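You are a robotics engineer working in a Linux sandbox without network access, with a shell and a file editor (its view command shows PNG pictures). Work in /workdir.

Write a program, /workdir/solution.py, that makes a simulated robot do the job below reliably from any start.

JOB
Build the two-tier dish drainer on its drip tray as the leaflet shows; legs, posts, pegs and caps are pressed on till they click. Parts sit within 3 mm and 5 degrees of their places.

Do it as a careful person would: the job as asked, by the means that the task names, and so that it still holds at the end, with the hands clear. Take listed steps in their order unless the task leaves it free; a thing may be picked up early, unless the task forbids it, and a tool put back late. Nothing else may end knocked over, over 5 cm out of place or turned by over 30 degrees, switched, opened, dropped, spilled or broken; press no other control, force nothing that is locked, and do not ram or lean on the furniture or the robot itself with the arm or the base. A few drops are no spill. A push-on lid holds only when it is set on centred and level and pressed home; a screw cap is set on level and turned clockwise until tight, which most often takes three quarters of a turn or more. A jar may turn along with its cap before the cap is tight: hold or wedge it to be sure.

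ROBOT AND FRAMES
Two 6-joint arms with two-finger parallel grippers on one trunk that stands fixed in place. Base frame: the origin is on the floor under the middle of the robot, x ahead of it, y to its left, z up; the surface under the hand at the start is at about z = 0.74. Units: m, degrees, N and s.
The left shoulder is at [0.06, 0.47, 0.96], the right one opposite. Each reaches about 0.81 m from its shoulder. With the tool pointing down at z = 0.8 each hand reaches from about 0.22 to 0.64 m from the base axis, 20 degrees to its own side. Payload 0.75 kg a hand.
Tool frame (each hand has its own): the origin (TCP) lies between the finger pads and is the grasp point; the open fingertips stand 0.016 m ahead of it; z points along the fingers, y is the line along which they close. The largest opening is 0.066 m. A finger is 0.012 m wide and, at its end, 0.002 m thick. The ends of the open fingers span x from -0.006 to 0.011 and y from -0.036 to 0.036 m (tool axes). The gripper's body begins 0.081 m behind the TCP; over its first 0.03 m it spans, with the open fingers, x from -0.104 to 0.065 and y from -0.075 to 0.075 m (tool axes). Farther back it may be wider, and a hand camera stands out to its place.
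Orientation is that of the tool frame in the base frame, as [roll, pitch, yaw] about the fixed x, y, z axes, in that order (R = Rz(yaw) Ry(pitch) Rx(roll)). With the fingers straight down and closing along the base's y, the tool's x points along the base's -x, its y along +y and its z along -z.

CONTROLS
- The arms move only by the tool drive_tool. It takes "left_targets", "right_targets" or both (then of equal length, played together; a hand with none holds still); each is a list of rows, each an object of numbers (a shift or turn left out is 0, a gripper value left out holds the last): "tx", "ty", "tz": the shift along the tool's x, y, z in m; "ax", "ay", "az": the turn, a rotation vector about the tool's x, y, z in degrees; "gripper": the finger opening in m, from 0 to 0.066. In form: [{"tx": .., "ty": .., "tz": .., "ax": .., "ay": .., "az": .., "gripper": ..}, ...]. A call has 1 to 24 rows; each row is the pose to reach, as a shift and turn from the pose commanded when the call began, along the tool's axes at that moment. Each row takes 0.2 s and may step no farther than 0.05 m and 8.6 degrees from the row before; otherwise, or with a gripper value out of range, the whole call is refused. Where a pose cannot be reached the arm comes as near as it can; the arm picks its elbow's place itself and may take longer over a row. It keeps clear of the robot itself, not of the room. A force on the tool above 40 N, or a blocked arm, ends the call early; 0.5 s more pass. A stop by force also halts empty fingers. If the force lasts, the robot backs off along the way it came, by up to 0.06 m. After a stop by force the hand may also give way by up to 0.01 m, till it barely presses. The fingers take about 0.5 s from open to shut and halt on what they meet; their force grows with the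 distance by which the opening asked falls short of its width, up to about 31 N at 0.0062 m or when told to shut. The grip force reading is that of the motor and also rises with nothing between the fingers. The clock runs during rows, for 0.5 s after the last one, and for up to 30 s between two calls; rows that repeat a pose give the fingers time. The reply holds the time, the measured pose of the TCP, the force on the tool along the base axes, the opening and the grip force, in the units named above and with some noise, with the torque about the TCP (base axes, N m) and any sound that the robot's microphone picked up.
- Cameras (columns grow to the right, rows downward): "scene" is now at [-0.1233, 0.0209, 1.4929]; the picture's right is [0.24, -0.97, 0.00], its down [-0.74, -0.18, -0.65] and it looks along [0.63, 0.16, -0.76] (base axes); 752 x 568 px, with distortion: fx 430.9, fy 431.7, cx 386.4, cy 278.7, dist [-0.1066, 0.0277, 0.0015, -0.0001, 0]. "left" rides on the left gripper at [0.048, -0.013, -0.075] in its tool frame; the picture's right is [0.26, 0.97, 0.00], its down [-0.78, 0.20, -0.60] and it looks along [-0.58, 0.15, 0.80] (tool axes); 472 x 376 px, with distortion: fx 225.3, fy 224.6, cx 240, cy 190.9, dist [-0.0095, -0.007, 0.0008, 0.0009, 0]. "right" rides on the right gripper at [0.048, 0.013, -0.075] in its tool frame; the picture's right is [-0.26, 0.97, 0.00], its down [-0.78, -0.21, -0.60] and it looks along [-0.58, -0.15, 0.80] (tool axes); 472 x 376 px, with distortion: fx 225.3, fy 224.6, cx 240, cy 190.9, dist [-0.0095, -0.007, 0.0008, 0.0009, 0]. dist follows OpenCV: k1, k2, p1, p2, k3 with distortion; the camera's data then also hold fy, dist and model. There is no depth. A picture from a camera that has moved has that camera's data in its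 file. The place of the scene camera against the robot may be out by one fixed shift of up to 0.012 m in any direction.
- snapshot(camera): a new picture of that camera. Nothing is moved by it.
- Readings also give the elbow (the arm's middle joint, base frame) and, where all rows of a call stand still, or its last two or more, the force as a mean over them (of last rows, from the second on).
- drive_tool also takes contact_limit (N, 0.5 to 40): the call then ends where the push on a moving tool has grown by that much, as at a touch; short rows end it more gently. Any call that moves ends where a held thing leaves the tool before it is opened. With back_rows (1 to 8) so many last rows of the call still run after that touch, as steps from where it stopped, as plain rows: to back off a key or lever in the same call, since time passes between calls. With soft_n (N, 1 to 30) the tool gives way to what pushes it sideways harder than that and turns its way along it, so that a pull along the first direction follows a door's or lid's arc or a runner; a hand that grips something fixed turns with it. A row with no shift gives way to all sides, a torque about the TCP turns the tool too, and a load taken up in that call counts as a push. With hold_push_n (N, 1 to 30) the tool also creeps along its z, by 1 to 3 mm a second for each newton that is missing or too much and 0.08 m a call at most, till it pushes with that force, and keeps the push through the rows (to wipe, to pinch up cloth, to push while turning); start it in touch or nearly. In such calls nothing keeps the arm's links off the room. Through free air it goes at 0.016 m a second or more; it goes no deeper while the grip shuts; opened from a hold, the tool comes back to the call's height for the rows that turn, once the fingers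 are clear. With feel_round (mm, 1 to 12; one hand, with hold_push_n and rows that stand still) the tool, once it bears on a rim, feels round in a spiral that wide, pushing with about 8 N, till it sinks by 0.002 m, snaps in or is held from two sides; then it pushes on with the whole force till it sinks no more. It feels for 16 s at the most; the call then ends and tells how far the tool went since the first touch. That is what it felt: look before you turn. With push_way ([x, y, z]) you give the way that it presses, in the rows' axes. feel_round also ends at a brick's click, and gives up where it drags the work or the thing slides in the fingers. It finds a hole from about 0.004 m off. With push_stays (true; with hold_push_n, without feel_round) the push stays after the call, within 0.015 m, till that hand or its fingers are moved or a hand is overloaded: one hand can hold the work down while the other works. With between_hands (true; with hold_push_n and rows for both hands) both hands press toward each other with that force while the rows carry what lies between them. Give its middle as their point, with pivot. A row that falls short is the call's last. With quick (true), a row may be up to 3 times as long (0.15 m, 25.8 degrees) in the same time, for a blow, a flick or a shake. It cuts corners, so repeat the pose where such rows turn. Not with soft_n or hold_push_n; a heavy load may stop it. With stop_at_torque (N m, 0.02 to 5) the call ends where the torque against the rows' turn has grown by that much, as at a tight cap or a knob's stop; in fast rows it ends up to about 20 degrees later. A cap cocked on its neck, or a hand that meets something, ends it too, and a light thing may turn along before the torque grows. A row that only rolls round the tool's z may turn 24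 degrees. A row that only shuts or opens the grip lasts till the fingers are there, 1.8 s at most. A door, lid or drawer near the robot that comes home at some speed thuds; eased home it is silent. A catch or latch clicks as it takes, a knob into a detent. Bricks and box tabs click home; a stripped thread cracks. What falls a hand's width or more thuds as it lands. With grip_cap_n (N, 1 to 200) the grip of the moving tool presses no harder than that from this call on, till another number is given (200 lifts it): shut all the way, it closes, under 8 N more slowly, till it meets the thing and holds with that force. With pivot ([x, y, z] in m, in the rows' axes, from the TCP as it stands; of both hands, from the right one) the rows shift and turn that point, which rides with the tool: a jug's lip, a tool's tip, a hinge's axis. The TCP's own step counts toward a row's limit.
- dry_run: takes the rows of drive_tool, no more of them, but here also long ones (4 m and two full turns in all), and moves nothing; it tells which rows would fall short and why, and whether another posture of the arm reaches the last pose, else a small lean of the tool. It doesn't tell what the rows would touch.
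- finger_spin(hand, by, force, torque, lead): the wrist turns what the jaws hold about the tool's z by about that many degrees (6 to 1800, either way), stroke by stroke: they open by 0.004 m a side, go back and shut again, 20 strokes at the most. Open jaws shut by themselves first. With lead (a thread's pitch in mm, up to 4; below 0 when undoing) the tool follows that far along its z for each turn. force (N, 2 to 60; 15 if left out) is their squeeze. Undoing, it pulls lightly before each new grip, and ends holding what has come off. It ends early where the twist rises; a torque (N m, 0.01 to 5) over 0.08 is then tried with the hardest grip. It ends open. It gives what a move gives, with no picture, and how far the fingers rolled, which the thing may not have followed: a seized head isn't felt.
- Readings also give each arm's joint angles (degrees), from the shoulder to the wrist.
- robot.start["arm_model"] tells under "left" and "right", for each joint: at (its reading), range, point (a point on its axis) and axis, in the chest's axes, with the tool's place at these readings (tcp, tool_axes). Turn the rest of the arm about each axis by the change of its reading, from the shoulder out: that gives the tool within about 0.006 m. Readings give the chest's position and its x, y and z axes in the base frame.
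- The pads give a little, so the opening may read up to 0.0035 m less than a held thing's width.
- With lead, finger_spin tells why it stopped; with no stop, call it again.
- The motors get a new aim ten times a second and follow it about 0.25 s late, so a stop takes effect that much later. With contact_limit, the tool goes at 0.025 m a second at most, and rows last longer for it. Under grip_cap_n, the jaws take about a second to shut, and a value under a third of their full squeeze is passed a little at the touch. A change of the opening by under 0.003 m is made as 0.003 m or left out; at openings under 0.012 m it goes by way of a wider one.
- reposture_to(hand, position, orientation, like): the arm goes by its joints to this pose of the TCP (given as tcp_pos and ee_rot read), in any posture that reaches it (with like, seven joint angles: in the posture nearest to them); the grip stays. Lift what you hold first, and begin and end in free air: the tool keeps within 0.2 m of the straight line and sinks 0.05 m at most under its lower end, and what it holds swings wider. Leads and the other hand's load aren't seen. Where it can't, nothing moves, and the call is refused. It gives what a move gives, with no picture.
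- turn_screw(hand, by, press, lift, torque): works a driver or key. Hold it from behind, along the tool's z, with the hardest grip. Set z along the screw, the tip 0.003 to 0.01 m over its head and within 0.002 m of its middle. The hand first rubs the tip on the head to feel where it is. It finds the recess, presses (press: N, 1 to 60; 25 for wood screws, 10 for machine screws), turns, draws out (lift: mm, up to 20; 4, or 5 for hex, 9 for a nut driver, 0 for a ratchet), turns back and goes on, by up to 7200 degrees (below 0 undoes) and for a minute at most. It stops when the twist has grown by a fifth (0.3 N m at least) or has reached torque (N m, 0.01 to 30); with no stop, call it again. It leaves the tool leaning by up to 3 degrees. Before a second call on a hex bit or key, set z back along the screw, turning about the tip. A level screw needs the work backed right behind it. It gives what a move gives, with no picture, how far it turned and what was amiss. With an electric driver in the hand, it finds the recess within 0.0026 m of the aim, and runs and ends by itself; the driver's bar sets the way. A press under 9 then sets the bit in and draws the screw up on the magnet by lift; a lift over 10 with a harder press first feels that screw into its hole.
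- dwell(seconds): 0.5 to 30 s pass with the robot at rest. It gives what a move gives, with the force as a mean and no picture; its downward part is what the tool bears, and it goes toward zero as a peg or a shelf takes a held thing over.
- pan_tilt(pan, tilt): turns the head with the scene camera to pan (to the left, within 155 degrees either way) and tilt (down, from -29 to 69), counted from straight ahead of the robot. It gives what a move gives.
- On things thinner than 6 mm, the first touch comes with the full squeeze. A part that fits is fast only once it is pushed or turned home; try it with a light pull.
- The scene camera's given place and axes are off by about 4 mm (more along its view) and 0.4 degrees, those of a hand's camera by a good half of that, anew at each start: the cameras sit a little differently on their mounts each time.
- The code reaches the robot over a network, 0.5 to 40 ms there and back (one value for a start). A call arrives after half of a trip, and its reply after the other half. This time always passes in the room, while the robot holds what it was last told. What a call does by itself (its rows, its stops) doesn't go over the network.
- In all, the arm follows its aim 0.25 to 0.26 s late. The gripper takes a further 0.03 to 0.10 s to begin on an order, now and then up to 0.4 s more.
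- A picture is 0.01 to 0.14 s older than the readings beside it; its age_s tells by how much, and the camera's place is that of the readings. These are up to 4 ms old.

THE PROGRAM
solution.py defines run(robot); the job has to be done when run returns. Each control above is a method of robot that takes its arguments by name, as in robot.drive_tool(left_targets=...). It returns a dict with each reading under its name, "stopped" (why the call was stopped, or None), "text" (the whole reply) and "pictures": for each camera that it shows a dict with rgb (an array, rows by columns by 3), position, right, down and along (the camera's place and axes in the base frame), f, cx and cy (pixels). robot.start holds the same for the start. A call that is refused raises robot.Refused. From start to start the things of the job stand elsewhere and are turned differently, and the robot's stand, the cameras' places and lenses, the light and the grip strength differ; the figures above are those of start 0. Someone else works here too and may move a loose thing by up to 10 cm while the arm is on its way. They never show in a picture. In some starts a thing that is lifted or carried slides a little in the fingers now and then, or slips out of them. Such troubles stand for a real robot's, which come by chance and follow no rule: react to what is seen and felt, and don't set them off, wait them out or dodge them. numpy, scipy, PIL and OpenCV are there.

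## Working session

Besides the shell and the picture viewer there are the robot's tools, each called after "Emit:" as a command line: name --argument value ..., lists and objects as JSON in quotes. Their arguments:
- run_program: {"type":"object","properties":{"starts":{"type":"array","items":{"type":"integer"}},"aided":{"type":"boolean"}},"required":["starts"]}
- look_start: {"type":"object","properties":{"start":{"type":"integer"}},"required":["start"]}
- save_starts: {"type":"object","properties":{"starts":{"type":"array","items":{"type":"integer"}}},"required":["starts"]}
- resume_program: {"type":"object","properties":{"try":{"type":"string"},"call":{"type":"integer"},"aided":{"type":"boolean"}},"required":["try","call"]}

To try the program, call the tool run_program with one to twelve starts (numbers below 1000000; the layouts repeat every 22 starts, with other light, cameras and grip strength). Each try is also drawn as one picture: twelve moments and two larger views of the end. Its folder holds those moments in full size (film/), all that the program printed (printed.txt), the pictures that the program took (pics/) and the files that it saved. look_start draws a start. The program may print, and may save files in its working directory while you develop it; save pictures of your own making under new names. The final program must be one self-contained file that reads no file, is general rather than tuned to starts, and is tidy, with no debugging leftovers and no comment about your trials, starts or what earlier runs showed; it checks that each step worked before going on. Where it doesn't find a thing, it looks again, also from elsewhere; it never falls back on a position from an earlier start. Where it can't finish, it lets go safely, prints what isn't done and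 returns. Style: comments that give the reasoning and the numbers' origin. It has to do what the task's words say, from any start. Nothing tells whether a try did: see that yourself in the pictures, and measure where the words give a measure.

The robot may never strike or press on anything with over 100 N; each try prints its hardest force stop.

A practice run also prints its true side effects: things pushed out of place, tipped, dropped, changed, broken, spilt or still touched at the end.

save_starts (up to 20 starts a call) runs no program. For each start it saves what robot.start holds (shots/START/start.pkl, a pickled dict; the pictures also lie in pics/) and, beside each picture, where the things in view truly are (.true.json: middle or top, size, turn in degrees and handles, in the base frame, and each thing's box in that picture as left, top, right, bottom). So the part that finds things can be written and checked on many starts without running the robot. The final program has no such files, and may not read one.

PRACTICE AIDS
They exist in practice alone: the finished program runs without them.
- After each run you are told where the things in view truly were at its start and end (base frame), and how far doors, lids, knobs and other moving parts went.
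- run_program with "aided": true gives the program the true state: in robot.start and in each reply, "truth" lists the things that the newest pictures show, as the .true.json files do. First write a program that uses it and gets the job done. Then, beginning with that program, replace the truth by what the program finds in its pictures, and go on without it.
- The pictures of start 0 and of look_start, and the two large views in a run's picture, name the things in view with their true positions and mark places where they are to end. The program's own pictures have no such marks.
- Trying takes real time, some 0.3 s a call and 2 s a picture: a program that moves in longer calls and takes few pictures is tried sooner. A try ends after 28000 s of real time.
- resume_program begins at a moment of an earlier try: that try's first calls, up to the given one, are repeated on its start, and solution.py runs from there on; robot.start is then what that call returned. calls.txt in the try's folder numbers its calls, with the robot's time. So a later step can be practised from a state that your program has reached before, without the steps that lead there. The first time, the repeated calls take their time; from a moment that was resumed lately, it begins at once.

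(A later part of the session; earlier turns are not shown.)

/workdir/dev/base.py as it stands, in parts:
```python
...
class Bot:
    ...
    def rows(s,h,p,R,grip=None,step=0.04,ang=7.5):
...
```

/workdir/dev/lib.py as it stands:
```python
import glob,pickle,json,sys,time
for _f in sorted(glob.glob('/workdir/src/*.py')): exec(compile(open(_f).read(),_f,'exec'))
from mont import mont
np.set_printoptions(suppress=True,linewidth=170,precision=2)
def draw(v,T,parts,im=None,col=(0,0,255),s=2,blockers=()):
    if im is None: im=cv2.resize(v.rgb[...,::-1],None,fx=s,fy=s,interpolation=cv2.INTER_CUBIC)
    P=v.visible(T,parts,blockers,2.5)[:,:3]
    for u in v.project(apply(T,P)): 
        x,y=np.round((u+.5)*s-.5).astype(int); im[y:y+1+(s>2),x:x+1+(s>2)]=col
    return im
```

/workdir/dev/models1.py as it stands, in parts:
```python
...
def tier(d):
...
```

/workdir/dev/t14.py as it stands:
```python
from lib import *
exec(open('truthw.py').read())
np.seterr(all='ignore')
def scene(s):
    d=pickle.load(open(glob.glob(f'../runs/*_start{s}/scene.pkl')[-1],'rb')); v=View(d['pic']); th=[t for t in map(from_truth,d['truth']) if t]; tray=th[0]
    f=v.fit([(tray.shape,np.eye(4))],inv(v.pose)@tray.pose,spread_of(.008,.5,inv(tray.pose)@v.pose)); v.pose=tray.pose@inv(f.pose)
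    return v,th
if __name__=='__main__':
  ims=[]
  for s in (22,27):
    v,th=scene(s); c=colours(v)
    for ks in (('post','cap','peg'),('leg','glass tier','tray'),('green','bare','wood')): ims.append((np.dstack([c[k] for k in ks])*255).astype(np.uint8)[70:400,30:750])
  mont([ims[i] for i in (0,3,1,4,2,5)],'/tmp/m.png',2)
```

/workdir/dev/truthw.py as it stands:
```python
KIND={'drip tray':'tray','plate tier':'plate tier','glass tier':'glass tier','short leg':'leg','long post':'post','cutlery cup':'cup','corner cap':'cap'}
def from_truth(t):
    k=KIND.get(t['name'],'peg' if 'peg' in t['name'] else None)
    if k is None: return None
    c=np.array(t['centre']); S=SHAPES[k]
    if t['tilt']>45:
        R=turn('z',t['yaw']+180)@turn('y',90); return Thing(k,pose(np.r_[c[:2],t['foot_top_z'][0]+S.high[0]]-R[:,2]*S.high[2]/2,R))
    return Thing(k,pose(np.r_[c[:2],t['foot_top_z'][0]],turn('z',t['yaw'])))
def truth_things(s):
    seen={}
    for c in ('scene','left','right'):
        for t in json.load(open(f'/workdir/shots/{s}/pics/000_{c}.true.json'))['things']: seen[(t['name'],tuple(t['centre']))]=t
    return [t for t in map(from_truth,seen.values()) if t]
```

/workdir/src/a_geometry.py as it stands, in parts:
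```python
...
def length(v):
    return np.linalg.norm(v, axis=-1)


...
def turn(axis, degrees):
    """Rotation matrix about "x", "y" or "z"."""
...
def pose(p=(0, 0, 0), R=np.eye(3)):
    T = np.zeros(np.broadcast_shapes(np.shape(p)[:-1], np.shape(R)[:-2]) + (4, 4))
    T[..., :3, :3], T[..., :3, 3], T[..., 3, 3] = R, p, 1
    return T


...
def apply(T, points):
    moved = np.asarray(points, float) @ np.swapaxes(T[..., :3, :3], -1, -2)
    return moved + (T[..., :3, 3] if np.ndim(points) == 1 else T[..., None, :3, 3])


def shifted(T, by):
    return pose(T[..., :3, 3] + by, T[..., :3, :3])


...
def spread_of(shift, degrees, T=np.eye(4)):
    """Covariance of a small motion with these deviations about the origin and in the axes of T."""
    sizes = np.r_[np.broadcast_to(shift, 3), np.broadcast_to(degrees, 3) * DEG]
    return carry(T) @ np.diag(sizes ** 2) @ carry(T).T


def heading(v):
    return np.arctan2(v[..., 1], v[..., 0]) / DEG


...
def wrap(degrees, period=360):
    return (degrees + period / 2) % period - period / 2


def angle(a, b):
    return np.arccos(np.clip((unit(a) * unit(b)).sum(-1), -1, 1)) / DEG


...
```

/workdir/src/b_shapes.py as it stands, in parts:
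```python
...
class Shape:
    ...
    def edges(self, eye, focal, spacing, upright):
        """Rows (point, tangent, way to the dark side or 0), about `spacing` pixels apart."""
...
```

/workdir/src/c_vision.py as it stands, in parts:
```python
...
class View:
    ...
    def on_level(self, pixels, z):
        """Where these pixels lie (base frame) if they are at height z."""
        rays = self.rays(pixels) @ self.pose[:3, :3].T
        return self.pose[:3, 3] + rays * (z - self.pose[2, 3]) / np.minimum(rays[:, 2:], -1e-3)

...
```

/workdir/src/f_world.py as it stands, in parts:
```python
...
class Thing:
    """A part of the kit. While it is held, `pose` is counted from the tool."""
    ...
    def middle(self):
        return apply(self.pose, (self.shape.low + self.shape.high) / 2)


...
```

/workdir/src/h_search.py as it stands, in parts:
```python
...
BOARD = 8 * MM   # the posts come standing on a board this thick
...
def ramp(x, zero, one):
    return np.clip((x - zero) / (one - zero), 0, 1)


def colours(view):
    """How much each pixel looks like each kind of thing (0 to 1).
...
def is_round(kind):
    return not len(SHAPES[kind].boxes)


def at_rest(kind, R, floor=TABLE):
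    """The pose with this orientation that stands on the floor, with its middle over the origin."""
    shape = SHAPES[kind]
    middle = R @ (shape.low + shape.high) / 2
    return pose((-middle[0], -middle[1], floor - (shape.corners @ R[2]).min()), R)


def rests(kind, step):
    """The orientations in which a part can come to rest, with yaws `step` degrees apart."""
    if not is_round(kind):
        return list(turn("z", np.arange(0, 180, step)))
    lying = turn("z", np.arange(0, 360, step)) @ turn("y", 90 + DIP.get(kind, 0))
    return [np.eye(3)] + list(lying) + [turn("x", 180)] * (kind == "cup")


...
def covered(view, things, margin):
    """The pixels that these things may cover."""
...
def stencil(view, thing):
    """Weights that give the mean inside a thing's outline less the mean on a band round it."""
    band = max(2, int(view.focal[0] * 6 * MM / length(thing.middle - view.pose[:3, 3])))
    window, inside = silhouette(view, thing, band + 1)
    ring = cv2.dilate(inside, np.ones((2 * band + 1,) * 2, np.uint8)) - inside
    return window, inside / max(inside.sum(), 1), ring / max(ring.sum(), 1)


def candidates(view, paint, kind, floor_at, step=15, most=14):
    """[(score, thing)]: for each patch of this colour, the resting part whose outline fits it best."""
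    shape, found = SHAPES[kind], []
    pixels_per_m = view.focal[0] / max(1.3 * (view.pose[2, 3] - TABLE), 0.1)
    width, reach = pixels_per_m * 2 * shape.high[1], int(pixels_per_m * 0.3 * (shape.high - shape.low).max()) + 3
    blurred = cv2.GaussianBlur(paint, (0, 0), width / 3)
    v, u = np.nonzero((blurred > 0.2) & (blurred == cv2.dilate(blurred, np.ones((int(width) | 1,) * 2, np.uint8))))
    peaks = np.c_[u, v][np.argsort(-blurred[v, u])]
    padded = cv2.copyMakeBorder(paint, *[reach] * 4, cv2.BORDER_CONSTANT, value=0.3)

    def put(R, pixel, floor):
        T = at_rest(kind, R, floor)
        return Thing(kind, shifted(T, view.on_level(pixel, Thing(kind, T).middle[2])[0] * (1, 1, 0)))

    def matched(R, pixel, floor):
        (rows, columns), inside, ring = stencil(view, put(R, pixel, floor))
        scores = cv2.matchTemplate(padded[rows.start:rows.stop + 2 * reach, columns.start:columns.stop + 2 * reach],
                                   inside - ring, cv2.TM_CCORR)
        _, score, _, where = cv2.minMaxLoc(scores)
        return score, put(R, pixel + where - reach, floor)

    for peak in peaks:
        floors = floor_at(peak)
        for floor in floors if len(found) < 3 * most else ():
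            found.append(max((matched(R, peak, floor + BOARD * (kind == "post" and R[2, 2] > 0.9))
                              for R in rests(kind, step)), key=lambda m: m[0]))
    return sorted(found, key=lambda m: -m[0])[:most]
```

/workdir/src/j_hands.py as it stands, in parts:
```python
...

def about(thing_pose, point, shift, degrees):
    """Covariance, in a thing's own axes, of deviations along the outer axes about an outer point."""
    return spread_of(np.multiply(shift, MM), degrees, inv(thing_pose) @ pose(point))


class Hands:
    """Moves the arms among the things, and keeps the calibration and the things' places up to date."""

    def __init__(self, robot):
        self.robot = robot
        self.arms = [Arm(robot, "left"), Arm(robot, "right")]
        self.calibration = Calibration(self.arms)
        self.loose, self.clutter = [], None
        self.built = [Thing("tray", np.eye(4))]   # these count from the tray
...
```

Emit:
run_program --starts '[44,45,46,47,48,49,50,51,52,53,54]' --aided true

```text
start 44: the program ran to its end; ended at 18 s after 11 calls; force stops 0; side effects: none; picture: runs/017_start44/film.png
truly, at the start (base frame, m): drip tray middle [0.491, 0.179, 0.751], turned -91.0 degrees; cutlery cup middle [0.644, 0.094, 0.783], turned 125.0 degrees; plate tier middle [0.403, 0.526, 0.761], turned 126.0 degrees; glass tier middle [0.441, -0.164, 0.761], turned -87.0 degrees; short leg middle [0.656, 0.199, 0.75], turned 177.0 degrees; long post middle [0.628, 0.491, 0.801], turned -92.0 degrees; corner cap middle [0.3, 0.1, 0.751], turned 44.0 degrees; short leg middle [0.335, 0.199, 0.75], turned 133.0 degrees; long post middle [0.626, 0.433, 0.801], turned -92.0 degrees; corner cap middle [0.372, 0.257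, 0.751], turned -95.0 degrees; short leg middle [0.271, 0.313, 0.75], turned 4.0 degrees; long post middle [0.623, 0.375, 0.801], turned -92.0 degrees; corner cap middle [0.314, -0.02, 0.751], turned -174.0 degrees; short leg middle [0.347, 0.308, 0.75], turned -21.0 degrees; long post middle [0.621, 0.317, 0.801], turned -92.0 degrees; corner cap middle [0.26, -0.027, 0.751], turned -169.0 degrees
truly, at the end (base frame, m): drip tray middle [0.491, 0.179, 0.751], turned -91.0 degrees; cutlery cup middle [0.644, 0.094, 0.783], turned 125.0 degrees; plate tier middle [0.403, 0.526, 0.761], turned 126.0 degrees; glass tier middle [0.441, -0.164, 0.761], turned -87.0 degrees; short leg middle [0.656, 0.199, 0.75], turned 177.0 degrees; corner cap middle [0.3, 0.1, 0.751], turned 44.0 degrees; short leg middle [0.335, 0.199, 0.75], turned 133.0 degrees; long post middle [0.626, 0.433, 0.801], turned -92.0 degrees; corner cap middle [0.372, 0.257, 0.751], turned -95.0 degrees; short leg middle [0.271, 0.313, 0.75], turned 4.0 degrees; long post middle [0.623, 0.375, 0.801], turned -92.0 degrees; corner cap middle [0.314, -0.02, 0.751], turned -174.0 degrees; short leg middle [0.347, 0.308, 0.75], turned -21.0 degrees; long post middle [0.621, 0.317, 0.801], turned -92.0 degrees; scrap tray middle [0.445, 0.845, 0.751], turned -90.0 degrees; checked tea towel middle [0.529, -0.66, 0.76], its own corners [[0.527, -0.557, 0.755], [0.482, -0.698, 0.741], [0.47, -0.731, 0.767], [0.602, -0.625, 0.741]], 25% lying open

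start 45: the program ran to its end; ended at 17 s after 11 calls; force stops 0; side effects: none; picture: runs/017_start45/film.png
truly, at the start (base frame, m): drip tray middle [0.507, -0.033, 0.751], turned -92.0 degrees; cutlery cup middle [0.729, -0.276, 0.783], turned 9.0 degrees; plate tier middle [0.406, 0.343, 0.761], turned 22.0 degrees; glass tier middle [0.58, -0.55, 0.761], turned -10.0 degrees; short leg middle [0.31, -0.01, 0.75], turned -10.0 degrees; long post middle [0.604, 0.396, 0.801], turned -89.0 degrees; corner cap middle [0.351, -0.134, 0.751], turned 37.0 degrees; short leg middle [0.64, 0.067, 0.75], turned -161.0 degrees; long post middle [0.605, 0.338, 0.801], turned -89.0 degrees; corner cap middle [0.586, -0.363, 0.751], turned -35.0 degrees; short leg middle [0.313, 0.166, 0.75], turned 22.0 degrees; long post middle [0.606, 0.28, 0.801], turned -89.0 degrees; corner cap middle [0.668, -0.136, 0.751], turned -166.0 degrees; short leg middle [0.506, 0.184, 0.75], turned -68.0 degrees; long post middle [0.606, 0.222, 0.801], turned -89.0 degrees; corner cap middle [0.292, 0.042, 0.751], turned 72.0 degrees
truly, at the end (base frame, m): drip tray middle [0.507, -0.033, 0.751], turned -92.0 degrees; plate tier middle [0.406, 0.343, 0.761], turned 22.0 degrees; glass tier middle [0.58, -0.55, 0.761], turned -10.0 degrees; short leg middle [0.31, -0.01, 0.75], turned -10.0 degrees; long post middle [0.604, 0.396, 0.801], turned -89.0 degrees; corner cap middle [0.351, -0.134, 0.751], turned 37.0 degrees; short leg middle [0.64, 0.067, 0.75], turned -161.0 degrees; long post middle [0.605, 0.338, 0.801], turned -89.0 degrees; short leg middle [0.313, 0.166, 0.75], turned 22.0 degrees; long post middle [0.606, 0.28, 0.801], turned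 -89.0 degrees; short leg middle [0.506, 0.184, 0.75], turned -68.0 degrees; long post middle [0.606, 0.222, 0.801], turned -89.0 degrees; corner cap middle [0.292, 0.042, 0.751], turned 72.0 degrees; worn tap cartridge middle [0.438, 0.76, 0.777], turned -90.0 degrees; scrap tray middle [0.445, 0.645, 0.751], turned -90.0 degrees

start 46: the program ran to its end; ended at 15 s after 11 calls; force stops 0; side effects: none; picture: runs/017_start46/film.png
truly, at the start (base frame, m): drip tray middle [0.458, 0.064, 0.751], turned -92.0 degrees; cutlery cup middle [0.623, -0.184, 0.783], turned -49.0 degrees; plate tier middle [0.405, 0.412, 0.761], turned 12.0 degrees; glass tier middle [0.477, -0.282, 0.761], turned -91.0 degrees; short leg middle [0.616, 0.065, 0.75], turned 6.0 degrees; long post middle [0.656, 0.467, 0.801], turned -96.0 degrees; corner cap middle [0.264, 0.189, 0.751], turned -162.0 degrees; short leg middle [0.323, 0.251, 0.75], turned -43.0 degrees; long post middle [0.651, 0.409, 0.801], turned -96.0 degrees; corner cap middle [0.317, -0.121, 0.751], turned -169.0 degrees; short leg middle [0.279, -0.052, 0.75], turned -163.0 degrees; long post middle [0.645, 0.351, 0.801], turned -96.0 degrees; corner cap middle [0.348, -0.167, 0.751], turned -80.0 degrees; short leg middle [0.295, 0.105, 0.75], turned 44.0 degrees; long post middle [0.639, 0.294, 0.801], turned -96.0 degrees; corner cap middle [0.285, 0.031, 0.751], turned -131.0 degrees
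truly, at the end (base frame, m): plate tier middle [0.405, 0.412, 0.761], turned 12.0 degrees; long post middle [0.656, 0.467, 0.801], turned -96.0 degrees; long post middle [0.651, 0.409, 0.801], turned -96.0 degrees; scrap tray middle [0.445, 0.745, 0.751], turned -90.0 degrees; worn tap cartridge middle [0.438, 0.86, 0.777], turned -90.0 degrees; checked tea towel middle [0.529, -0.76, 0.76], its own corners [[0.526, -0.657, 0.755], [0.482, -0.798, 0.741], [0.469, -0.831, 0.767], [0.602, -0.725, 0.741]], 25% lying open

start 47: the program ran to its end; ended at 17 s after 11 calls; force stops 0; side effects: none; picture: runs/017_start47/film.png
truly, at the start (base frame, m): drip tray middle [0.49, -0.03, 0.751], turned -90.0 degrees; cutlery cup middle [0.661, -0.331, 0.783], turned 60.0 degrees; plate tier middle [0.442, 0.294, 0.761], turned -93.0 degrees; glass tier middle [0.599, -0.536, 0.761], turned -1.0 degrees; short leg middle [0.337, 0.117, 0.75], turned -81.0 degrees; long post middle [0.63, 0.382, 0.801], turned -102.0 degrees; corner cap middle [0.648, -0.052, 0.751], turned -34.0 degrees; short leg middle [0.28, 0.167, 0.75], turned -66.0 degrees; long post middle [0.618, 0.325, 0.801], turned -102.0 degrees; corner cap middle [0.41, -0.37, 0.751], turned 146.0 degrees; short leg middle [0.296, -0.022, 0.75], turned -161.0 degrees; long post middle [0.605, 0.268, 0.801], turned -102.0 degrees; corner cap middle [0.325, -0.155, 0.751], turned -109.0 degrees; short leg middle [0.305, 0.28, 0.75], turned -175.0 degrees; long post middle [0.593, 0.212, 0.801], turned -102.0 degrees; corner cap middle [0.578, -0.265, 0.751], turned 180.0 degrees
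truly, at the end (base frame, m): drip tray middle [0.49, -0.03, 0.751], turned -90.0 degrees; plate tier middle [0.442, 0.294, 0.761], turned -93.0 degrees; glass tier middle [0.599, -0.536, 0.761], turned -1.0 degrees; short leg middle [0.337, 0.117, 0.75], turned -81.0 degrees; long post middle [0.63, 0.382, 0.801], turned -102.0 degrees; short leg middle [0.28, 0.167, 0.75], turned -66.0 degrees; long post middle [0.618, 0.325, 0.801], turned -102.0 degrees; short leg middle [0.296, -0.022, 0.75], turned -161.0 degrees; long post middle [0.605, 0.268, 0.801], turned -102.0 degrees; corner cap middle [0.325, -0.155, 0.751], turned -109.0 degrees; short leg middle [0.305, 0.28, 0.75], turned -175.0 degrees; long post middle [0.593, 0.212, 0.801], turned -102.0 degrees; worn tap cartridge middle [0.438, 0.76, 0.777], turned -90.0 degrees; scrap tray middle [0.445, 0.645, 0.751], turned -90.0 degrees

start 48: the program ran to its end; ended at 18 s after 11 calls; force stops 0; side effects: none; picture: runs/017_start48/film.png
truly, at the start (base frame, m): drip tray middle [0.491, 0.034, 0.751], turned -91.0 degrees; cutlery cup middle [0.52, -0.505, 0.783], turned -85.0 degrees; plate tier middle [0.349, 0.346, 0.761], turned -89.0 degrees; glass tier middle [0.44, -0.302, 0.761], turned -90.0 degrees; short leg middle [0.332, 0.162, 0.75], turned 52.0 degrees; long post middle [0.495, 0.428, 0.801], turned -59.0 degrees; corner cap middle [0.637, -0.041, 0.751], turned 50.0 degrees; short leg middle [0.264, 0.112, 0.75], turned -101.0 degrees; long post middle [0.525, 0.379, 0.801], turned -59.0 degrees; corner cap middle [0.309, 0.036, 0.751], turned -60.0 degrees; short leg middle [0.354, -0.15, 0.75], turned 174.0 degrees; long post middle [0.555,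 0.329, 0.801], turned -59.0 degrees; corner cap middle [0.368, -0.029, 0.751], turned -168.0 degrees; short leg middle [0.295, -0.075, 0.75], turned 16.0 degrees; long post middle [0.585, 0.279, 0.801], turned -59.0 degrees; corner cap middle [0.33, -0.194, 0.751], turned -148.0 degrees
truly, at the end (base frame, m): drip tray middle [0.491, 0.034, 0.751], turned -91.0 degrees; cutlery cup middle [0.52, -0.505, 0.783], turned -85.0 degrees; plate tier middle [0.349, 0.346, 0.761], turned -89.0 degrees; glass tier middle [0.44, -0.302, 0.761], turned -90.0 degrees; short leg middle [0.332, 0.162, 0.75], turned 52.0 degrees; short leg middle [0.264, 0.112, 0.75], turned -101.0 degrees; corner cap middle [0.309, 0.036, 0.751], turned -60.0 degrees; short leg middle [0.354, -0.15, 0.75], turned 174.0 degrees; long post middle [0.555, 0.329, 0.801], turned -59.0 degrees; corner cap middle [0.368, -0.029, 0.751], turned -168.0 degrees; short leg middle [0.295, -0.075, 0.75], turned 16.0 degrees; long post middle [0.585, 0.279, 0.801], turned -59.0 degrees; corner cap middle [0.33, -0.194, 0.751], turned -148.0 degrees; scrap tray middle [0.445, 0.695, 0.751], turned -90.0 degrees

start 49: the program ran to its end; ended at 17 s after 11 calls; force stops 0; side effects: none; picture: runs/017_start49/film.png
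truly, at the start (base frame, m): drip tray middle [0.491, -0.033, 0.751], turned -94.0 degrees; cutlery cup middle [0.629, -0.325, 0.783], turned 170.0 degrees; plate tier middle [0.407, 0.298, 0.761], turned -85.0 degrees; glass tier middle [0.455, -0.367, 0.761], turned -77.0 degrees; short leg middle [0.585, 0.226, 0.75], turned -122.0 degrees; long post middle [0.651, 0.361, 0.801], turned -91.0 degrees; corner cap middle [0.324, 0.07, 0.751], turned -169.0 degrees; short leg middle [0.304, -0.204, 0.75], turned -62.0 degrees; long post middle [0.65, 0.303, 0.801], turned -91.0 degrees; corner cap middle [0.314, -0.396, 0.751], turned -145.0 degrees; short leg middle [0.283, -0.102, 0.75], turned -76.0 degrees; long post middle [0.649, 0.245, 0.801], turned -91.0 degrees; corner cap middle [0.296, 0.015, 0.751], turned 67.0 degrees; short leg middle [0.318, -0.039, 0.75], turned 138.0 degrees; long post middle [0.648, 0.187, 0.801], turned -91.0 degrees; corner cap middle [0.287, 0.163, 0.751], turned 36.0 degrees
truly, at the end (base frame, m): drip tray middle [0.491, -0.033, 0.751], turned -94.0 degrees; plate tier middle [0.407, 0.298, 0.761], turned -85.0 degrees; glass tier middle [0.455, -0.367, 0.761], turned -77.0 degrees; short leg middle [0.585, 0.226, 0.75], turned -122.0 degrees; long post middle [0.651, 0.361, 0.801], turned -91.0 degrees; corner cap middle [0.324, 0.07, 0.751], turned -169.0 degrees; long post middle [0.65, 0.303, 0.801], turned -91.0 degrees; long post middle [0.649, 0.245, 0.801], turned -91.0 degrees; long post middle [0.648, 0.187, 0.801], turned -91.0 degrees; corner cap middle [0.287, 0.163, 0.751], turned 36.0 degrees; worn tap cartridge middle [0.438, 0.76, 0.777], turned -90.0 degrees; scrap tray middle [0.445, 0.645, 0.751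], turned -90.0 degrees

start 50: the program ran to its end; ended at 18 s after 11 calls; force stops 0; side effects: none; picture: runs/017_start50/film.png
truly, at the start (base frame, m): drip tray middle [0.484, -0.135, 0.751], turned -93.0 degrees; cutlery cup middle [0.633, -0.183, 0.783], turned 112.0 degrees; plate tier middle [0.457, 0.174, 0.761], turned -90.0 degrees; glass tier middle [0.483, -0.499, 0.761], turned -92.0 degrees; short leg middle [0.308, 0.19, 0.75], turned -166.0 degrees; long post middle [0.634, 0.283, 0.801], turned -86.0 degrees; corner cap middle [0.344, -0.391, 0.751], turned -142.0 degrees; short leg middle [0.334, 0.04, 0.75], turned 142.0 degrees; long post middle [0.639, 0.225, 0.801], turned -86.0 degrees; corner cap middle [0.351, -0.127, 0.751], turned -95.0 degrees; short leg middle [0.33, -0.027, 0.75], turned 178.0 degrees; long post middle [0.643, 0.168, 0.801], turned -86.0 degrees; corner cap middle [0.287, -0.128, 0.751], turned 152.0 degrees; short leg middle [0.309, -0.27, 0.75], turned 167.0 degrees; long post middle [0.648, 0.11, 0.801], turned -86.0 degrees; corner cap middle [0.331, -0.073, 0.751], turned -94.0 degrees
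truly, at the end (base frame, m): drip tray middle [0.484, -0.135, 0.751], turned -93.0 degrees; cutlery cup middle [0.633, -0.183, 0.783], turned 112.0 degrees; plate tier middle [0.457, 0.174, 0.761], turned -90.0 degrees; glass tier middle [0.483, -0.499, 0.761], turned -92.0 degrees; short leg middle [0.308, 0.19, 0.75], turned -166.0 degrees; long post middle [0.634, 0.283, 0.801], turned -86.0 degrees; short leg middle [0.334, 0.04, 0.75], turned 142.0 degrees; long post middle [0.639, 0.225, 0.801], turned -86.0 degrees; corner cap middle [0.351, -0.127, 0.751], turned -95.0 degrees; short leg middle [0.33, -0.027, 0.75], turned 178.0 degrees; long post middle [0.643, 0.168, 0.801], turned -86.0 degrees; corner cap middle [0.287, -0.128, 0.751], turned 152.0 degrees; long post middle [0.648, 0.11, 0.801], turned -86.0 degrees; corner cap middle [0.331, -0.073, 0.751], turned -94.0 degrees; drying peg middle [0.335, -0.182, 0.75], turned 9.0 degrees; worn tap cartridge middle [0.438, 0.66, 0.777], turned -90.0 degrees

start 51: the program ran to its end; ended at 18 s after 11 calls; force stops 0; side effects: none; picture: runs/017_start51/film.png
truly, at the start (base frame, m): drip tray middle [0.49, -0.13, 0.751], turned -90.0 degrees; cutlery cup middle [0.62, -0.477, 0.783], turned 87.0 degrees; plate tier middle [0.344, 0.243, 0.761], turned 126.0 degrees; glass tier middle [0.391, -0.55, 0.761], turned -131.0 degrees; short leg middle [0.641, -0.136, 0.75], turned -171.0 degrees; long post middle [0.639, 0.194, 0.801], turned -89.0 degrees; corner cap middle [0.363, -0.287, 0.751], turned 13.0 degrees; short leg middle [0.368, 0.059, 0.75], turned 108.0 degrees; long post middle [0.64, 0.136, 0.801], turned -89.0 degrees; corner cap middle [0.319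, -0.337, 0.751], turned -39.0 degrees; short leg middle [0.276, -0.105, 0.75], turned 84.0 degrees; long post middle [0.641, 0.078, 0.801], turned -89.0 degrees; corner cap middle [0.348, -0.117, 0.751], turned 91.0 degrees; short leg middle [0.344, -0.045, 0.75], turned 26.0 degrees; long post middle [0.641, 0.02, 0.801], turned -89.0 degrees; corner cap middle [0.315, -0.289, 0.751], turned -63.0 degrees
truly, at the end (base frame, m): drip tray middle [0.49, -0.13, 0.751], turned -90.0 degrees; plate tier middle [0.344, 0.243, 0.761], turned 126.0 degrees; glass tier middle [0.391, -0.55, 0.761], turned -131.0 degrees; short leg middle [0.641, -0.136, 0.75], turned -171.0 degrees; long post middle [0.639, 0.194, 0.801], turned -89.0 degrees; corner cap middle [0.363, -0.287, 0.751], turned 13.0 degrees; short leg middle [0.368, 0.059, 0.75], turned 108.0 degrees; long post middle [0.64, 0.136, 0.801], turned -89.0 degrees; short leg middle [0.276, -0.105, 0.75], turned 84.0 degrees; long post middle [0.641, 0.078, 0.801], turned -89.0 degrees; corner cap middle [0.348, -0.117, 0.751], turned 91.0 degrees; short leg middle [0.344, -0.045, 0.75], turned 26.0 degrees; long post middle [0.641, 0.02, 0.801], turned -89.0 degrees; corner cap middle [0.315, -0.289, 0.751], turned -63.0 degrees; drying peg middle [0.627, -0.07, 0.75], turned 145.0 degrees; drying peg middle [0.373, -0.219, 0.75], turned -66.0 degrees

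start 52: the program ran to its end; ended at 17 s after 11 calls; force stops 0; side effects: none; picture: runs/017_start52/film.png
truly, at the start (base frame, m): drip tray middle [0.513, 0.077, 0.751], turned -91.0 degrees; cutlery cup middle [0.576, -0.351, 0.783], turned -180.0 degrees; plate tier middle [0.44, 0.392, 0.761], turned -90.0 degrees; glass tier middle [0.397, -0.369, 0.761], turned 117.0 degrees; short leg middle [0.368, 0.024, 0.75], turned 4.0 degrees; long post middle [0.568, 0.467, 0.801], turned -83.0 degrees; corner cap middle [0.334, -0.188, 0.751], turned 3.0 degrees; short leg middle [0.3, 0.352, 0.75], turned 54.0 degrees; long post middle [0.575, 0.41, 0.801], turned -83.0 degrees; corner cap middle [0.282, -0.13, 0.751], turned 94.0 degrees; short leg middle [0.292, 0.14, 0.75], turned 94.0 degrees; long post middle [0.582, 0.352, 0.801], turned -83.0 degrees; corner cap middle [0.456, -0.135, 0.751], turned 147.0 degrees; short leg middle [0.317, 0.248, 0.75], turned -51.0 degrees; long post middle [0.588, 0.295, 0.801], turned -83.0 degrees; corner cap middle [0.365, 0.141, 0.751], turned -125.0 degrees
truly, at the end (base frame, m): drip tray middle [0.513, 0.077, 0.751], turned -91.0 degrees; plate tier middle [0.44, 0.392, 0.761], turned -90.0 degrees; glass tier middle [0.397, -0.369, 0.761], turned 117.0 degrees; long post middle [0.568, 0.467, 0.801], turned -83.0 degrees; long post middle [0.575, 0.41, 0.801], turned -83.0 degrees; long post middle [0.582, 0.352, 0.801], turned -83.0 degrees; long post middle [0.588, 0.295, 0.801], turned -83.0 degrees; scrap tray middle [0.445, 0.745, 0.751], turned -90.0 degrees; checked tea towel middle [0.529, -0.76, 0.76], its own corners [[0.527, -0.657, 0.755], [0.482, -0.798,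 0.741], [0.47, -0.831, 0.767], [0.602, -0.725, 0.741]], 25% lying open

start 53: the program ran to its end; ended at 17 s after 11 calls; force stops 0; side effects: none; picture: runs/017_start53/film.png
truly, at the start (base frame, m): drip tray middle [0.49, -0.03, 0.751], turned -90.0 degrees; cutlery cup middle [0.621, -0.375, 0.783], turned -43.0 degrees; plate tier middle [0.386, 0.341, 0.761], turned 2.0 degrees; glass tier middle [0.367, -0.374, 0.761], turned -67.0 degrees; short leg middle [0.622, -0.186, 0.75], turned -15.0 degrees; long post middle [0.649, 0.294, 0.801], turned -95.0 degrees; corner cap middle [0.392, 0.168, 0.751], turned 156.0 degrees; short leg middle [0.357, 0.007, 0.75], turned 119.0 degrees; long post middle [0.644, 0.236, 0.801], turned -95.0 degrees; corner cap middle [0.284, -0.098, 0.751], turned 166.0 degrees; short leg middle [0.28, 0.125, 0.75], turned -10.0 degrees; long post middle [0.638, 0.178, 0.801], turned -95.0 degrees; corner cap middle [0.337, -0.052, 0.751], turned -7.0 degrees; short leg middle [0.445, 0.215, 0.75], turned 114.0 degrees; long post middle [0.633, 0.121, 0.801], turned -95.0 degrees; corner cap middle [0.293, 0.041, 0.751], turned 27.0 degrees
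truly, at the end (base frame, m): drip tray middle [0.49, -0.03, 0.751], turned -90.0 degrees; plate tier middle [0.386, 0.341, 0.761], turned 2.0 degrees; glass tier middle [0.367, -0.374, 0.761], turned -67.0 degrees; long post middle [0.649, 0.294, 0.801], turned -95.0 degrees; corner cap middle [0.392, 0.168, 0.751], turned 156.0 degrees; short leg middle [0.357, 0.007, 0.75], turned 119.0 degrees; long post middle [0.644, 0.236, 0.801], turned -95.0 degrees; short leg middle [0.28, 0.125, 0.75], turned -10.0 degrees; long post middle [0.638, 0.178, 0.801], turned -95.0 degrees; corner cap middle [0.337, -0.052, 0.751], turned -7.0 degrees; short leg middle [0.445, 0.215, 0.75], turned 114.0 degrees; long post middle [0.633, 0.121, 0.801], turned -95.0 degrees; corner cap middle [0.293, 0.041, 0.751], turned 27.0 degrees; worn tap cartridge middle [0.438, 0.76, 0.777], turned -90.0 degrees; scrap tray middle [0.445, 0.645, 0.751], turned -90.0 degrees

start 54: the program ran to its end; ended at 17 s after 11 calls; force stops 0; side effects: none; picture: runs/017_start54/film.png
truly, at the start (base frame, m): drip tray middle [0.502, -0.125, 0.751], turned -90.0 degrees; cutlery cup middle [0.741, -0.359, 0.783], turned -137.0 degrees; plate tier middle [0.426, 0.228, 0.761], turned 114.0 degrees; glass tier middle [0.433, -0.579, 0.761], turned 87.0 degrees; short leg middle [0.358, -0.128, 0.75], turned 29.0 degrees; long post middle [0.596, 0.275, 0.801], turned -93.0 degrees; corner cap middle [0.329, -0.194, 0.751], turned -108.0 degrees; short leg middle [0.646, -0.193, 0.75], turned -169.0 degrees; long post middle [0.593, 0.217, 0.801], turned -93.0 degrees; corner cap middle [0.324, -0.259, 0.751], turned 136.0 degrees; short leg middle [0.296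, -0.095, 0.75], turned 88.0 degrees; long post middle [0.59, 0.159, 0.801], turned -93.0 degrees; corner cap middle [0.342, -0.023, 0.751], turned -56.0 degrees; short leg middle [0.324, -0.32, 0.75], turned -53.0 degrees; long post middle [0.586, 0.101, 0.801], turned -93.0 degrees; corner cap middle [0.35, -0.375, 0.751], turned -150.0 degrees
truly, at the end (base frame, m): drip tray middle [0.502, -0.125, 0.751], turned -90.0 degrees; plate tier middle [0.426, 0.228, 0.761], turned 114.0 degrees; glass tier middle [0.433, -0.579, 0.761], turned 87.0 degrees; short leg middle [0.358, -0.128, 0.75], turned 29.0 degrees; long post middle [0.596, 0.275, 0.801], turned -93.0 degrees; long post middle [0.593, 0.217, 0.801], turned -93.0 degrees; long post middle [0.59, 0.159, 0.801], turned -93.0 degrees; corner cap middle [0.342, -0.023, 0.751], turned -56.0 degrees; long post middle [0.586, 0.101, 0.801], turned -93.0 degrees; scrap tray middle [0.445, 0.545, 0.751], turned -90.0 degrees
```

```bash
cd /workdir/dev; cat > t16.py <<'E'
from t14 import *
for s in (44,49):
    v,th=scene(s); c=colours(v); known=[]
    for kind in ('tray','plate tier','glass tier','cup','post','peg','cap','leg'):
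        t0=time.time(); p=np.where(covered(v,known,1),0,c[kind]).astype(np.float32)
        def floor_at(px):
            x,y,_=v.on_level(px,TABLE+.02)[0]
            return [TABLE] if .2<x<.95 and abs(y)<.75 else []
        C=candidates(v,p,kind,floor_at); tr=[t for t in th if t.kind==kind]
        print(s,kind,'%.1fs'%(time.time()-t0),' '.join('%.2f(%s)'%(sc,'%.0f'%(min(length(t.middle-u.middle) for u in tr)*1e3) if tr else '?') for sc,t in C[:9]))
        known+=tr
E
python3 t16.py
```

```text
44 tray 1.7s 0.83(6) 0.49(373) 0.33(384)
44 plate tier 0.0s 0.69(10)
44 glass tier 0.9s 0.77(3)
44 cup 0.1s 0.79(1) 0.23(432) 0.20(159) 0.19(282) 0.15(387)
44 post 0.1s 0.57(7) 0.55(86) 0.52(85) 0.52(98) 0.37(183)
44 peg 0.1s 0.79(?) 0.78(?) 0.72(?)
44 cap 0.1s 0.66(3) 0.64(418) 0.63(341) 0.62(250) 0.60(3) 0.59(3) 0.57(2)
44 leg 1.9s 0.63(8) 0.61(2) 0.61(2) 0.60(3) 0.48(225) 0.48(815) 0.47(261) 0.41(154) 0.37(843)
49 tray 1.7s 0.71(6) 0.50(374) 0.35(368)
49 plate tier 0.0s 0.70(8)
49 glass tier 0.9s 0.76(5)
49 cup 0.1s 0.82(1) 0.52(965) 0.24(335) 0.09(312)
49 post 0.1s 0.70(93) 0.60(86) 0.56(97) 0.53(9) 0.42(444) 0.36(131)
49 peg 0.1s 0.79(?) 0.72(?) 0.47(?) 0.46(?)
49 cap 0.1s 0.77(5) 0.65(2) 0.65(79) 0.63(2) 0.62(2) 0.61(339) 0.20(479) 0.12(512)
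49 leg 1.6s 0.71(0) 0.69(1) 0.66(1) 0.64(2) 0.53(552) 0.44(620) 0.44(383) 0.39(431) 0.39(188)
```

```bash
cd /workdir; python3 - <<'E'
s=open('src/h_search.py').read()
s=s[:s.index('def candidates')]
s=s.replace('''DIP = {''','''STANDING = ("post", "cap", "cup")   # how the parts come; legs and pegs come lying
DIP = {''')
s=s.replace('''def rests(kind, step):
    """The orientations in which a part can come to rest, with yaws `step` degrees apart."""
    if not is_round(kind):
        return list(turn("z", np.arange(0, 180, step)))
    lying = turn("z", np.arange(0, 360, step)) @ turn("y", 90 + DIP.get(kind, 0))
    return [np.eye(3)] + list(lying) + [turn("x", 180)] * (kind == "cup")
''','''def attitudes(kind, step=15):
    """The ways in which a part can rest, the usual one first; each with its yaws, `step` degrees apart."""
    if not is_round(kind):
        return [turn("z", np.arange(0, 180, step))]
    standing, lying = np.eye(3)[None], turn("z", np.arange(0, 360, step)) @ turn("y", 90 + DIP.get(kind, 0))
    return [standing, lying] if kind in STANDING else [lying, standing]


def reversed_of(thing):
    """The same outline, end for end."""
    R = turn("z", 180) @ thing.pose[:3, :3]
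    return Thing(thing.kind, pose(thing.middle - R @ (thing.shape.low + thing.shape.high) / 2, R))


def about(thing_pose, point, shift, degrees):
    """Covariance, in a thing's own axes, of deviations (mm) along the outer axes about an outer point."""
    return spread_of(np.multiply(shift, MM), degrees, inv(thing_pose) @ pose(point))


def blockers(view, things):
    return [(t.shape, inv(view.pose) @ t.pose) for t in things
            if angle(t.middle - view.pose[:3, 3], view.pose[:3, 2]) < 75 or not is_round(t.kind)]


def refit(view, thing, others, shift, yaw):
    """(fit, thing) for a resting thing that may be off by so much (mm, degrees), or lie end for end."""
    ways = [thing] + [reversed_of(thing)] * bool(thing.pose[2, 2] < 0.5 or thing.kind == "tray")
    fits = [view.fit([(way.shape, np.eye(4))], inv(view.pose) @ way.pose,
                     about(way.pose, way.middle, (shift, shift, 0.8), (0.5, 0.5, yaw)), blockers(view, others))
            for way in ways]
    fit = max(fits, key=lambda f: f.share)
    return fit, Thing(thing.kind, view.pose @ fit.pose)
''')
s+='''class Search:
    """Looks for parts in one picture: by colour and outline first, then by their edges."""

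    def __init__(self, view):
        self.view, self.paint = view, colours(view)

    def likeness(self, thing, hidden):
        """(share in sight, its colour inside less that round it, share of table round it)."""
        window, inside, ring = stencil(self.view, thing)
        seen, paint = ~hidden[window] & (self.view.free[window] > 0), self.paint[thing.kind][window]
        table = np.maximum(self.paint["wood"][window], 0.6 * self.paint["green"][window])
        inside, ring = inside * seen, ring * seen
        mean = lambda values, weights: (values * weights).sum() / (weights.sum() + 1e-3)
        return inside.sum(), mean(paint, inside) - mean(paint, ring), mean(table, ring)

    def patches(self, kind, hidden, floor, allowed):
        """For each patch of this kind's colour and each attitude: (attitude, thing that fits it best)."""
        view, shape = self.view, SHAPES[kind]
        paint = self.paint[kind] * ~hidden * view.free
        scale = view.focal[0] / max(1.3 * (view.pose[2, 3] - floor), 0.1)   # pixels per metre, roughly
        width, reach = scale * 2 * shape.high[1], int(scale * 0.4 * (shape.high - shape.low).max()) + 3
        blurred = cv2.GaussianBlur(paint, (0, 0), width / 3)
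        v, u = np.nonzero((blurred > 0.15) & (blurred == cv2.dilate(blurred, np.ones((int(width) | 1,) * 2, np.uint8))))
        # What is hidden speaks neither for nor much against a part.
        padded = cv2.copyMakeBorder(np.where(hidden | (view.free == 0), np.float32(0.3), paint), *[reach] * 4,
                                    cv2.BORDER_CONSTANT, value=0.3)

        def put(R, pixel):
            T = at_rest(kind, R, floor + BOARD * (kind == "post" and R[2, 2] > 0.9 and floor == TABLE))
            return Thing(kind, shifted(T, view.on_level(pixel, Thing(kind, T).middle[2])[0] * (1, 1, 0)))

        def matched(R, pixel):
            (rows, columns), inside, ring = stencil(view, put(R, pixel))
            _, score, _, where = cv2.minMaxLoc(cv2.matchTemplate(
                padded[rows.start:rows.stop + 2 * reach, columns.start:columns.stop + 2 * reach], inside - ring,
                cv2.TM_CCORR))
            return score, put(R, pixel + where - reach)

        peaks = [p for p in np.c_[u, v][np.argsort(-blurred[v, u])] if allowed(put(np.eye(3), p).middle)]
        return [(i, max((matched(R, peak) for R in yaws), key=lambda m: m[0])[1])
                for peak in peaks[:40] for i, yaws in enumerate(attitudes(kind))]

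    def find(self, kind, count, known, doubted=(), support=None):
        """Up to `count` parts of this kind besides the known things, on the table or on a tray or tier."""
        floor = TABLE if support is None else support.pose[2, 3] + FLOORS[support.kind]
        above = [t for t in known if support is None or (t is not support and t.middle[2] > floor)]
        hidden = covered(self.view, above, 1)

        def allowed(point):
            if support is None:
                return 0.22 < point[0] < 0.93 and abs(point[1]) < 0.8
            return (np.abs(apply(inv(support.pose), point)) < support.shape.high)[:2].all()

        def merit(thing, attitude):
            seen, colour, table = self.likeness(thing, hidden)
            # Posts and tiers may stand before anything; small things before a leaflet are its drawings.
            fits = ramp(table, 0.25, 0.6) if support is None and kind in ("leg", "cap", "peg") else 1
            doubts = sum(t.kind == kind and length(t.middle - thing.middle) < 0.012 for t in doubted)
            # From one side a standing part looks much like one that lies pointing away: the usual way wins.
            return colour * fits * ramp(seen, 0, 0.4) - 0.2 * attitude - 0.25 * doubts

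        rated = [(merit(thing, i), i, thing) for i, thing in self.patches(kind, hidden, floor, allowed)]
        fitted = []
        for score, attitude, thing in sorted(rated, key=lambda r: -r[0])[:2 * count + 2]:
            if score > 0.1:
                fit, thing = refit(self.view, thing, above, *((3, 6) if is_round(kind) else (9, 6)))
                fitted.append((merit(thing, attitude) + fit.share, thing))
        found = []
        for score, thing in sorted(fitted, key=lambda f: -f[0]):
            apart = self.likeness(thing, covered(self.view, found, 0))[0] > 0.6
            if apart: self.debug.append((round(score,2),thing))
            if score > 0.75 and apart and len(found) < count:
                found.append(thing)
        return found
'''
s=s.replace('''DIP = {''','''FLOORS = {"tray": TRAY_FLOOR * MM, "plate tier": 20 * MM, "glass tier": 5 * MM}   # where a fallen part lies
DIP = {''')
open('src/h_search.py','w').write(s)
s=open('src/j_hands.py').read()
s=s[:s.index('def about')]+s[s.index('class Hands'):]
open('src/j_hands.py','w').write(s)
E
cd dev; cat > t16.py <<'E'
from t14 import *
KIT={'tray':1,'plate tier':1,'glass tier':1,'cup':1,'post':4,'peg':3,'cap':4,'leg':4}
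for s in map(int,sys.argv[1:]):
    v,th=scene(s); S=Search(v); known=[]; t0=time.time(); line=''
    for kind,n in KIT.items():
        S.debug=[]; F=S.find(kind,n,known); tr=[t for t in th if t.kind==kind]; known+=F
        def e(t):
            if not tr: return '?'
            u=min(tr,key=lambda u:length(t.middle-u.middle)); d=length(t.middle-u.middle)*1e3
            a=angle(t.pose[:3,2],u.pose[:3,2]) if is_round(kind) else abs(wrap(heading(t.pose[:3,0])-heading(u.pose[:3,0]),360 if kind=='tray' else 180))
            return '%.0f'%d+('/%.0f°'%a if a>8 else '')
        line+=' | '+kind[:3]+' '+' '.join(('%.2f(%s)'%(sc,e(t)) if t in F else '[%.2f]'%sc) for sc,t in S.debug[:n+1])
    print(s,'%.0fs'%(time.time()-t0),line)
E
python3 t16.py 44 45 46 47 48 49 & python3 t16.py 50 51 52 53 54 > /tmp/o2; wait; cat /tmp/o2
```

```text
44 13s  | tra 1.48(0) [0.86] | pla 1.27(4) | gla 1.45(3) | cup 1.48(1) [0.64] | pos 1.19(5) 1.17(5) 1.15(5) 1.10(8) [0.53] | peg 1.48(?) 1.41(?) 1.10(?) | cap 1.42(3) 1.28(3/90°) 1.21(3/90°) 1.12(2/90°) | leg 1.38(2) 1.30(3) 1.30(4) 1.16(1/8°)
45 9s  | tra 1.43(0) [0.86] | pla 1.42(4) | gla 1.51(5) | cup 1.59(3) [0.60] | pos 1.41(6) 1.34(5) 1.31(4) 0.93(91/90°) [0.46] | peg 1.32(?) 1.27(?) 0.94(?) | cap 1.60(1) 1.58(3) 1.26(5/90°) [0.64] [0.54] | leg 1.53(2) 1.45(1) 1.44(4) 1.04(150/95°) [1.01]
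46 10s  | tra 1.46(0) [0.79] | pla 1.39(2) | gla 1.44(0) | cup 1.55(1) [0.58] | pos 1.32(5) 1.31(3) 1.30(2) [0.65] | peg 1.40(?) 1.18(?) 1.15(?) | cap 1.64(2) 1.62(1) 1.57(1) 1.55(2) | leg 1.49(2) 1.45(1) 1.33(1) 1.28(1) [1.06]
47 11s  | tra 1.45(0) [0.94] | pla 1.34(1) [0.25] | gla 1.46(2) | cup 1.62(1) [0.65] | pos 1.39(3) 1.35(1) 1.21(2) | peg 1.60(?) 1.46(?) 1.19(?) | cap 1.60(1) 1.34(3/90°) 1.34(4/90°) 1.31(2/90°) | leg 1.49(1) 1.37(2) 1.29(1) 1.09(1/173°) [1.01]
48 14s  | tra 1.53(0) [0.83] | pla 1.39(2) | gla 1.43(4) | cup 1.62(4) [0.63] | pos 1.32(6) 1.25(5) 1.22(6) 0.92(478/90°) [0.54] | peg 1.48(?) 1.41(?) 0.94(?) [0.39] | cap 1.30(4/90°) 1.21(4/90°) 1.20(5/90°) [0.62] [0.54] | leg 1.48(3) 1.45(2) 1.42(3) 1.34(3) [1.03]
49 12s  | tra 1.45(0) [0.88] | pla 1.31(1) | gla 1.51(1) | cup 1.56(2) [0.70] | pos 1.35(5) 1.25(5) 1.24(5) 1.03(89/90°) [0.56] | peg 1.31(?) 1.29(?) [0.51] | cap 1.56(2) 1.53(2) 1.30(4/90°) 1.21(2/90°) | leg 1.43(1) 1.36(1) 1.35(2) 1.31(1) [0.54]
50 11s  | tra 1.45(0) [0.88] | pla 1.30(3) [0.28] | gla 1.47(3) | cup 1.54(2) [0.64] | pos 1.32(5) 1.32(5) 1.31(6) 1.30(7) [0.59] | peg 1.62(?) 1.34(?) 1.30(?) | cap 1.62(2) 1.60(3) 1.58(2) 1.22(3/90°) | leg 1.43(0) 1.37(2) 1.36(4) 1.28(3) [0.60]
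51 10s  | tra 1.54(0) [0.78] | pla 1.32(2) | gla 1.47(0) | cup 1.61(1) [0.56] | pos 1.32(3) 1.30(2) 1.21(2) 1.19(2) [0.52] | peg 1.13(?) 1.10(?) 1.08(?) | cap 1.62(1) 1.33(3/90°) 1.16(2/90°) [0.68] [0.56] | leg 1.40(1) 1.39(1) 1.36(2) 1.35(1) [0.70]
52 11s  | tra 1.43(0) [0.61] | pla 1.30(3) | gla 1.55(3) | cup 1.54(4) [0.63] | pos 1.43(3) 1.40(4) 1.38(3) 1.08(85/90°) | peg 1.42(?) 1.34(?) 1.30(?) | cap 1.58(3) 1.55(0) 1.55(2) 1.52(3) | leg 1.51(2) 1.48(0) 1.13(6/176°) 1.11(6/180°) [0.95]
53 10s  | tra 1.47(0) [0.80] | pla 1.34(1) | gla 1.54(3) | cup 1.61(1) [0.66] | pos 1.36(5) 1.36(3) 1.27(2) 1.22(1) [0.48] | peg 1.35(?) 1.24(?) 1.06(?) | cap 1.57(1) 1.57(2) 1.55(1) 1.55(1) | leg 1.36(0) 1.33(1) 1.25(8/178°) 1.19(1) [0.44]
54 11s  | tra 1.51(0) [0.94] | pla 1.31(1) | gla 1.45(2) | cup 1.58(2) [0.59] | pos 1.42(2) 1.42(2) 1.37(2) 1.34(2) [0.53] | peg 1.48(?) 1.41(?) 1.12(?) | cap 1.59(1) 1.59(1) 1.19(2/90°) [0.68] [0.56] | leg 1.54(2) 1.37(9/176°) 1.36(1) 1.34(1) [0.51]
```

```bash
cd /workdir/dev; cat > t17.py <<'E'
from t14 import *
s=47
v,th=scene(s); S=Search(v)
for kind in ('cap','post'):
    known=[t for t in th if t.kind in('tray','plate tier','glass tier','cup')]; hid=covered(v,known,1)
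    for i,t in S.patches(kind,hid,TABLE,lambda p:.22<p[0]<.93 and abs(p[1])<.8):
        l=S.likeness(t,hid)
        if l[1]>.3:
            f,u=refit(v,t,known,3,6); print(kind,i,t.middle*1e3,np.array(l),'%.2f'%f.share,f.count,np.array(S.likeness(u,hid)))
E
python3 t17.py
```

```text
cap 0 [ 460.67 -286.7   750.5 ] [1.   0.65 0.43] 0.00 11 [1.   0.65 0.43]
cap 1 [ 459.44 -286.09  752.05] [1.   0.66 0.36] 0.71 21 [1.   0.52 0.41]
cap 0 [ 308.96 -337.46  750.5 ] [1.   0.55 0.46] 0.00 11 [1.   0.55 0.46]
cap 1 [ 308.05 -336.75  752.05] [1.   0.61 0.43] 0.34 27 [1.   0.58 0.44]
cap 0 [ 626.75 -154.73  750.5 ] [1.   0.62 0.46] 0.00 10 [1.   0.62 0.46]
cap 1 [ 625.17 -154.4   752.05] [1.   0.63 0.48] 0.38 17 [1.   0.63 0.49]
cap 0 [ 326.93 -155.13  750.5 ] [1.   0.64 0.75] 0.96 15 [1.   0.64 0.76]
cap 1 [ 323.27 -154.51  752.05] [1.   0.71 0.66] 0.61 25 [1.   0.72 0.64]
cap 0 [ 412.77 -372.72  750.5 ] [1.   0.65 0.78] 0.00 10 [1.   0.65 0.78]
cap 1 [ 408.55 -371.16  752.05] [1.   0.74 0.66] 0.78 21 [1.   0.72 0.68]
cap 0 [ 580.53 -264.5   750.5 ] [1.   0.62 0.8 ] 0.00 10 [1.   0.62 0.8 ]
cap 1 [ 575.27 -266.11  752.05] [1.   0.71 0.69] 0.82 17 [1.   0.72 0.7 ]
cap 0 [650.89 -50.64 750.5 ] [1.   0.58 0.81] 0.00 10 [1.   0.58 0.81]
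cap 1 [645.16 -50.4  752.05] [1.   0.66 0.66] 0.84 17 [1.   0.69 0.66]
post 1 [522.73 773.51 750.35] [1.   0.39 0.18] 0.40 36 [1.   0.05 0.26]
post 1 [744.01 789.12 750.35] [1.   0.47 0.  ] 0.50 40 [1.   0.47 0.  ]
post 0 [638.14 386.73 801.4 ] [1.   0.64 0.69] 0.76 38 [1.   0.6  0.76]
post 1 [703.72 417.65 750.35] [1.   0.62 0.53] 0.46 35 [1.   0.62 0.55]
post 1 [743.71 782.12 750.35] [1.   0.47 0.  ] 0.56 40 [1.   0.43 0.  ]
post 1 [527.68 847.78 750.35] [1.   0.46 0.09] 0.39 38 [1.   0.24 0.1 ]
post 1 [744.01 789.12 750.35] [1.   0.47 0.  ] 0.50 40 [1.   0.47 0.  ]
post 0 [634.04 385.74 801.4 ] [1.   0.63 0.7 ] 0.79 38 [1.   0.6  0.75]
post 1 [708.27 421.85 750.35] [1.   0.64 0.55] 0.49 37 [1.   0.64 0.59]
post 0 [595.27 212.22 801.4 ] [1.   0.55 0.82] 0.80 40 [1.   0.55 0.82]
post 1 [644.68 227.44 750.35] [1.   0.61 0.59] 0.67 39 [1.   0.5  0.68]
post 0 [607.74 268.54 801.4 ] [1.   0.53 0.83] 0.68 39 [1.   0.53 0.83]
post 1 [666.47 292.2  750.35] [1.   0.52 0.62] 0.59 38 [1.   0.59 0.59]
post 1 [781.   115.27 750.35] [1.   0.39 0.  ] 0.47 40 [1.   0.37 0.01]
post 0 [599.16 215.45 801.4 ] [1.   0.55 0.79] 0.79 40 [1.   0.55 0.83]
post 1 [652.98 231.47 750.35] [1.   0.61 0.57] 0.62 39 [1.   0.61 0.59]
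post 0 [595.27 212.22 801.4 ] [1.   0.55 0.82] 0.80 40 [1.   0.55 0.82]
post 1 [644.68 227.44 750.35] [1.   0.61 0.59] 0.67 39 [1.   0.5  0.68]
```

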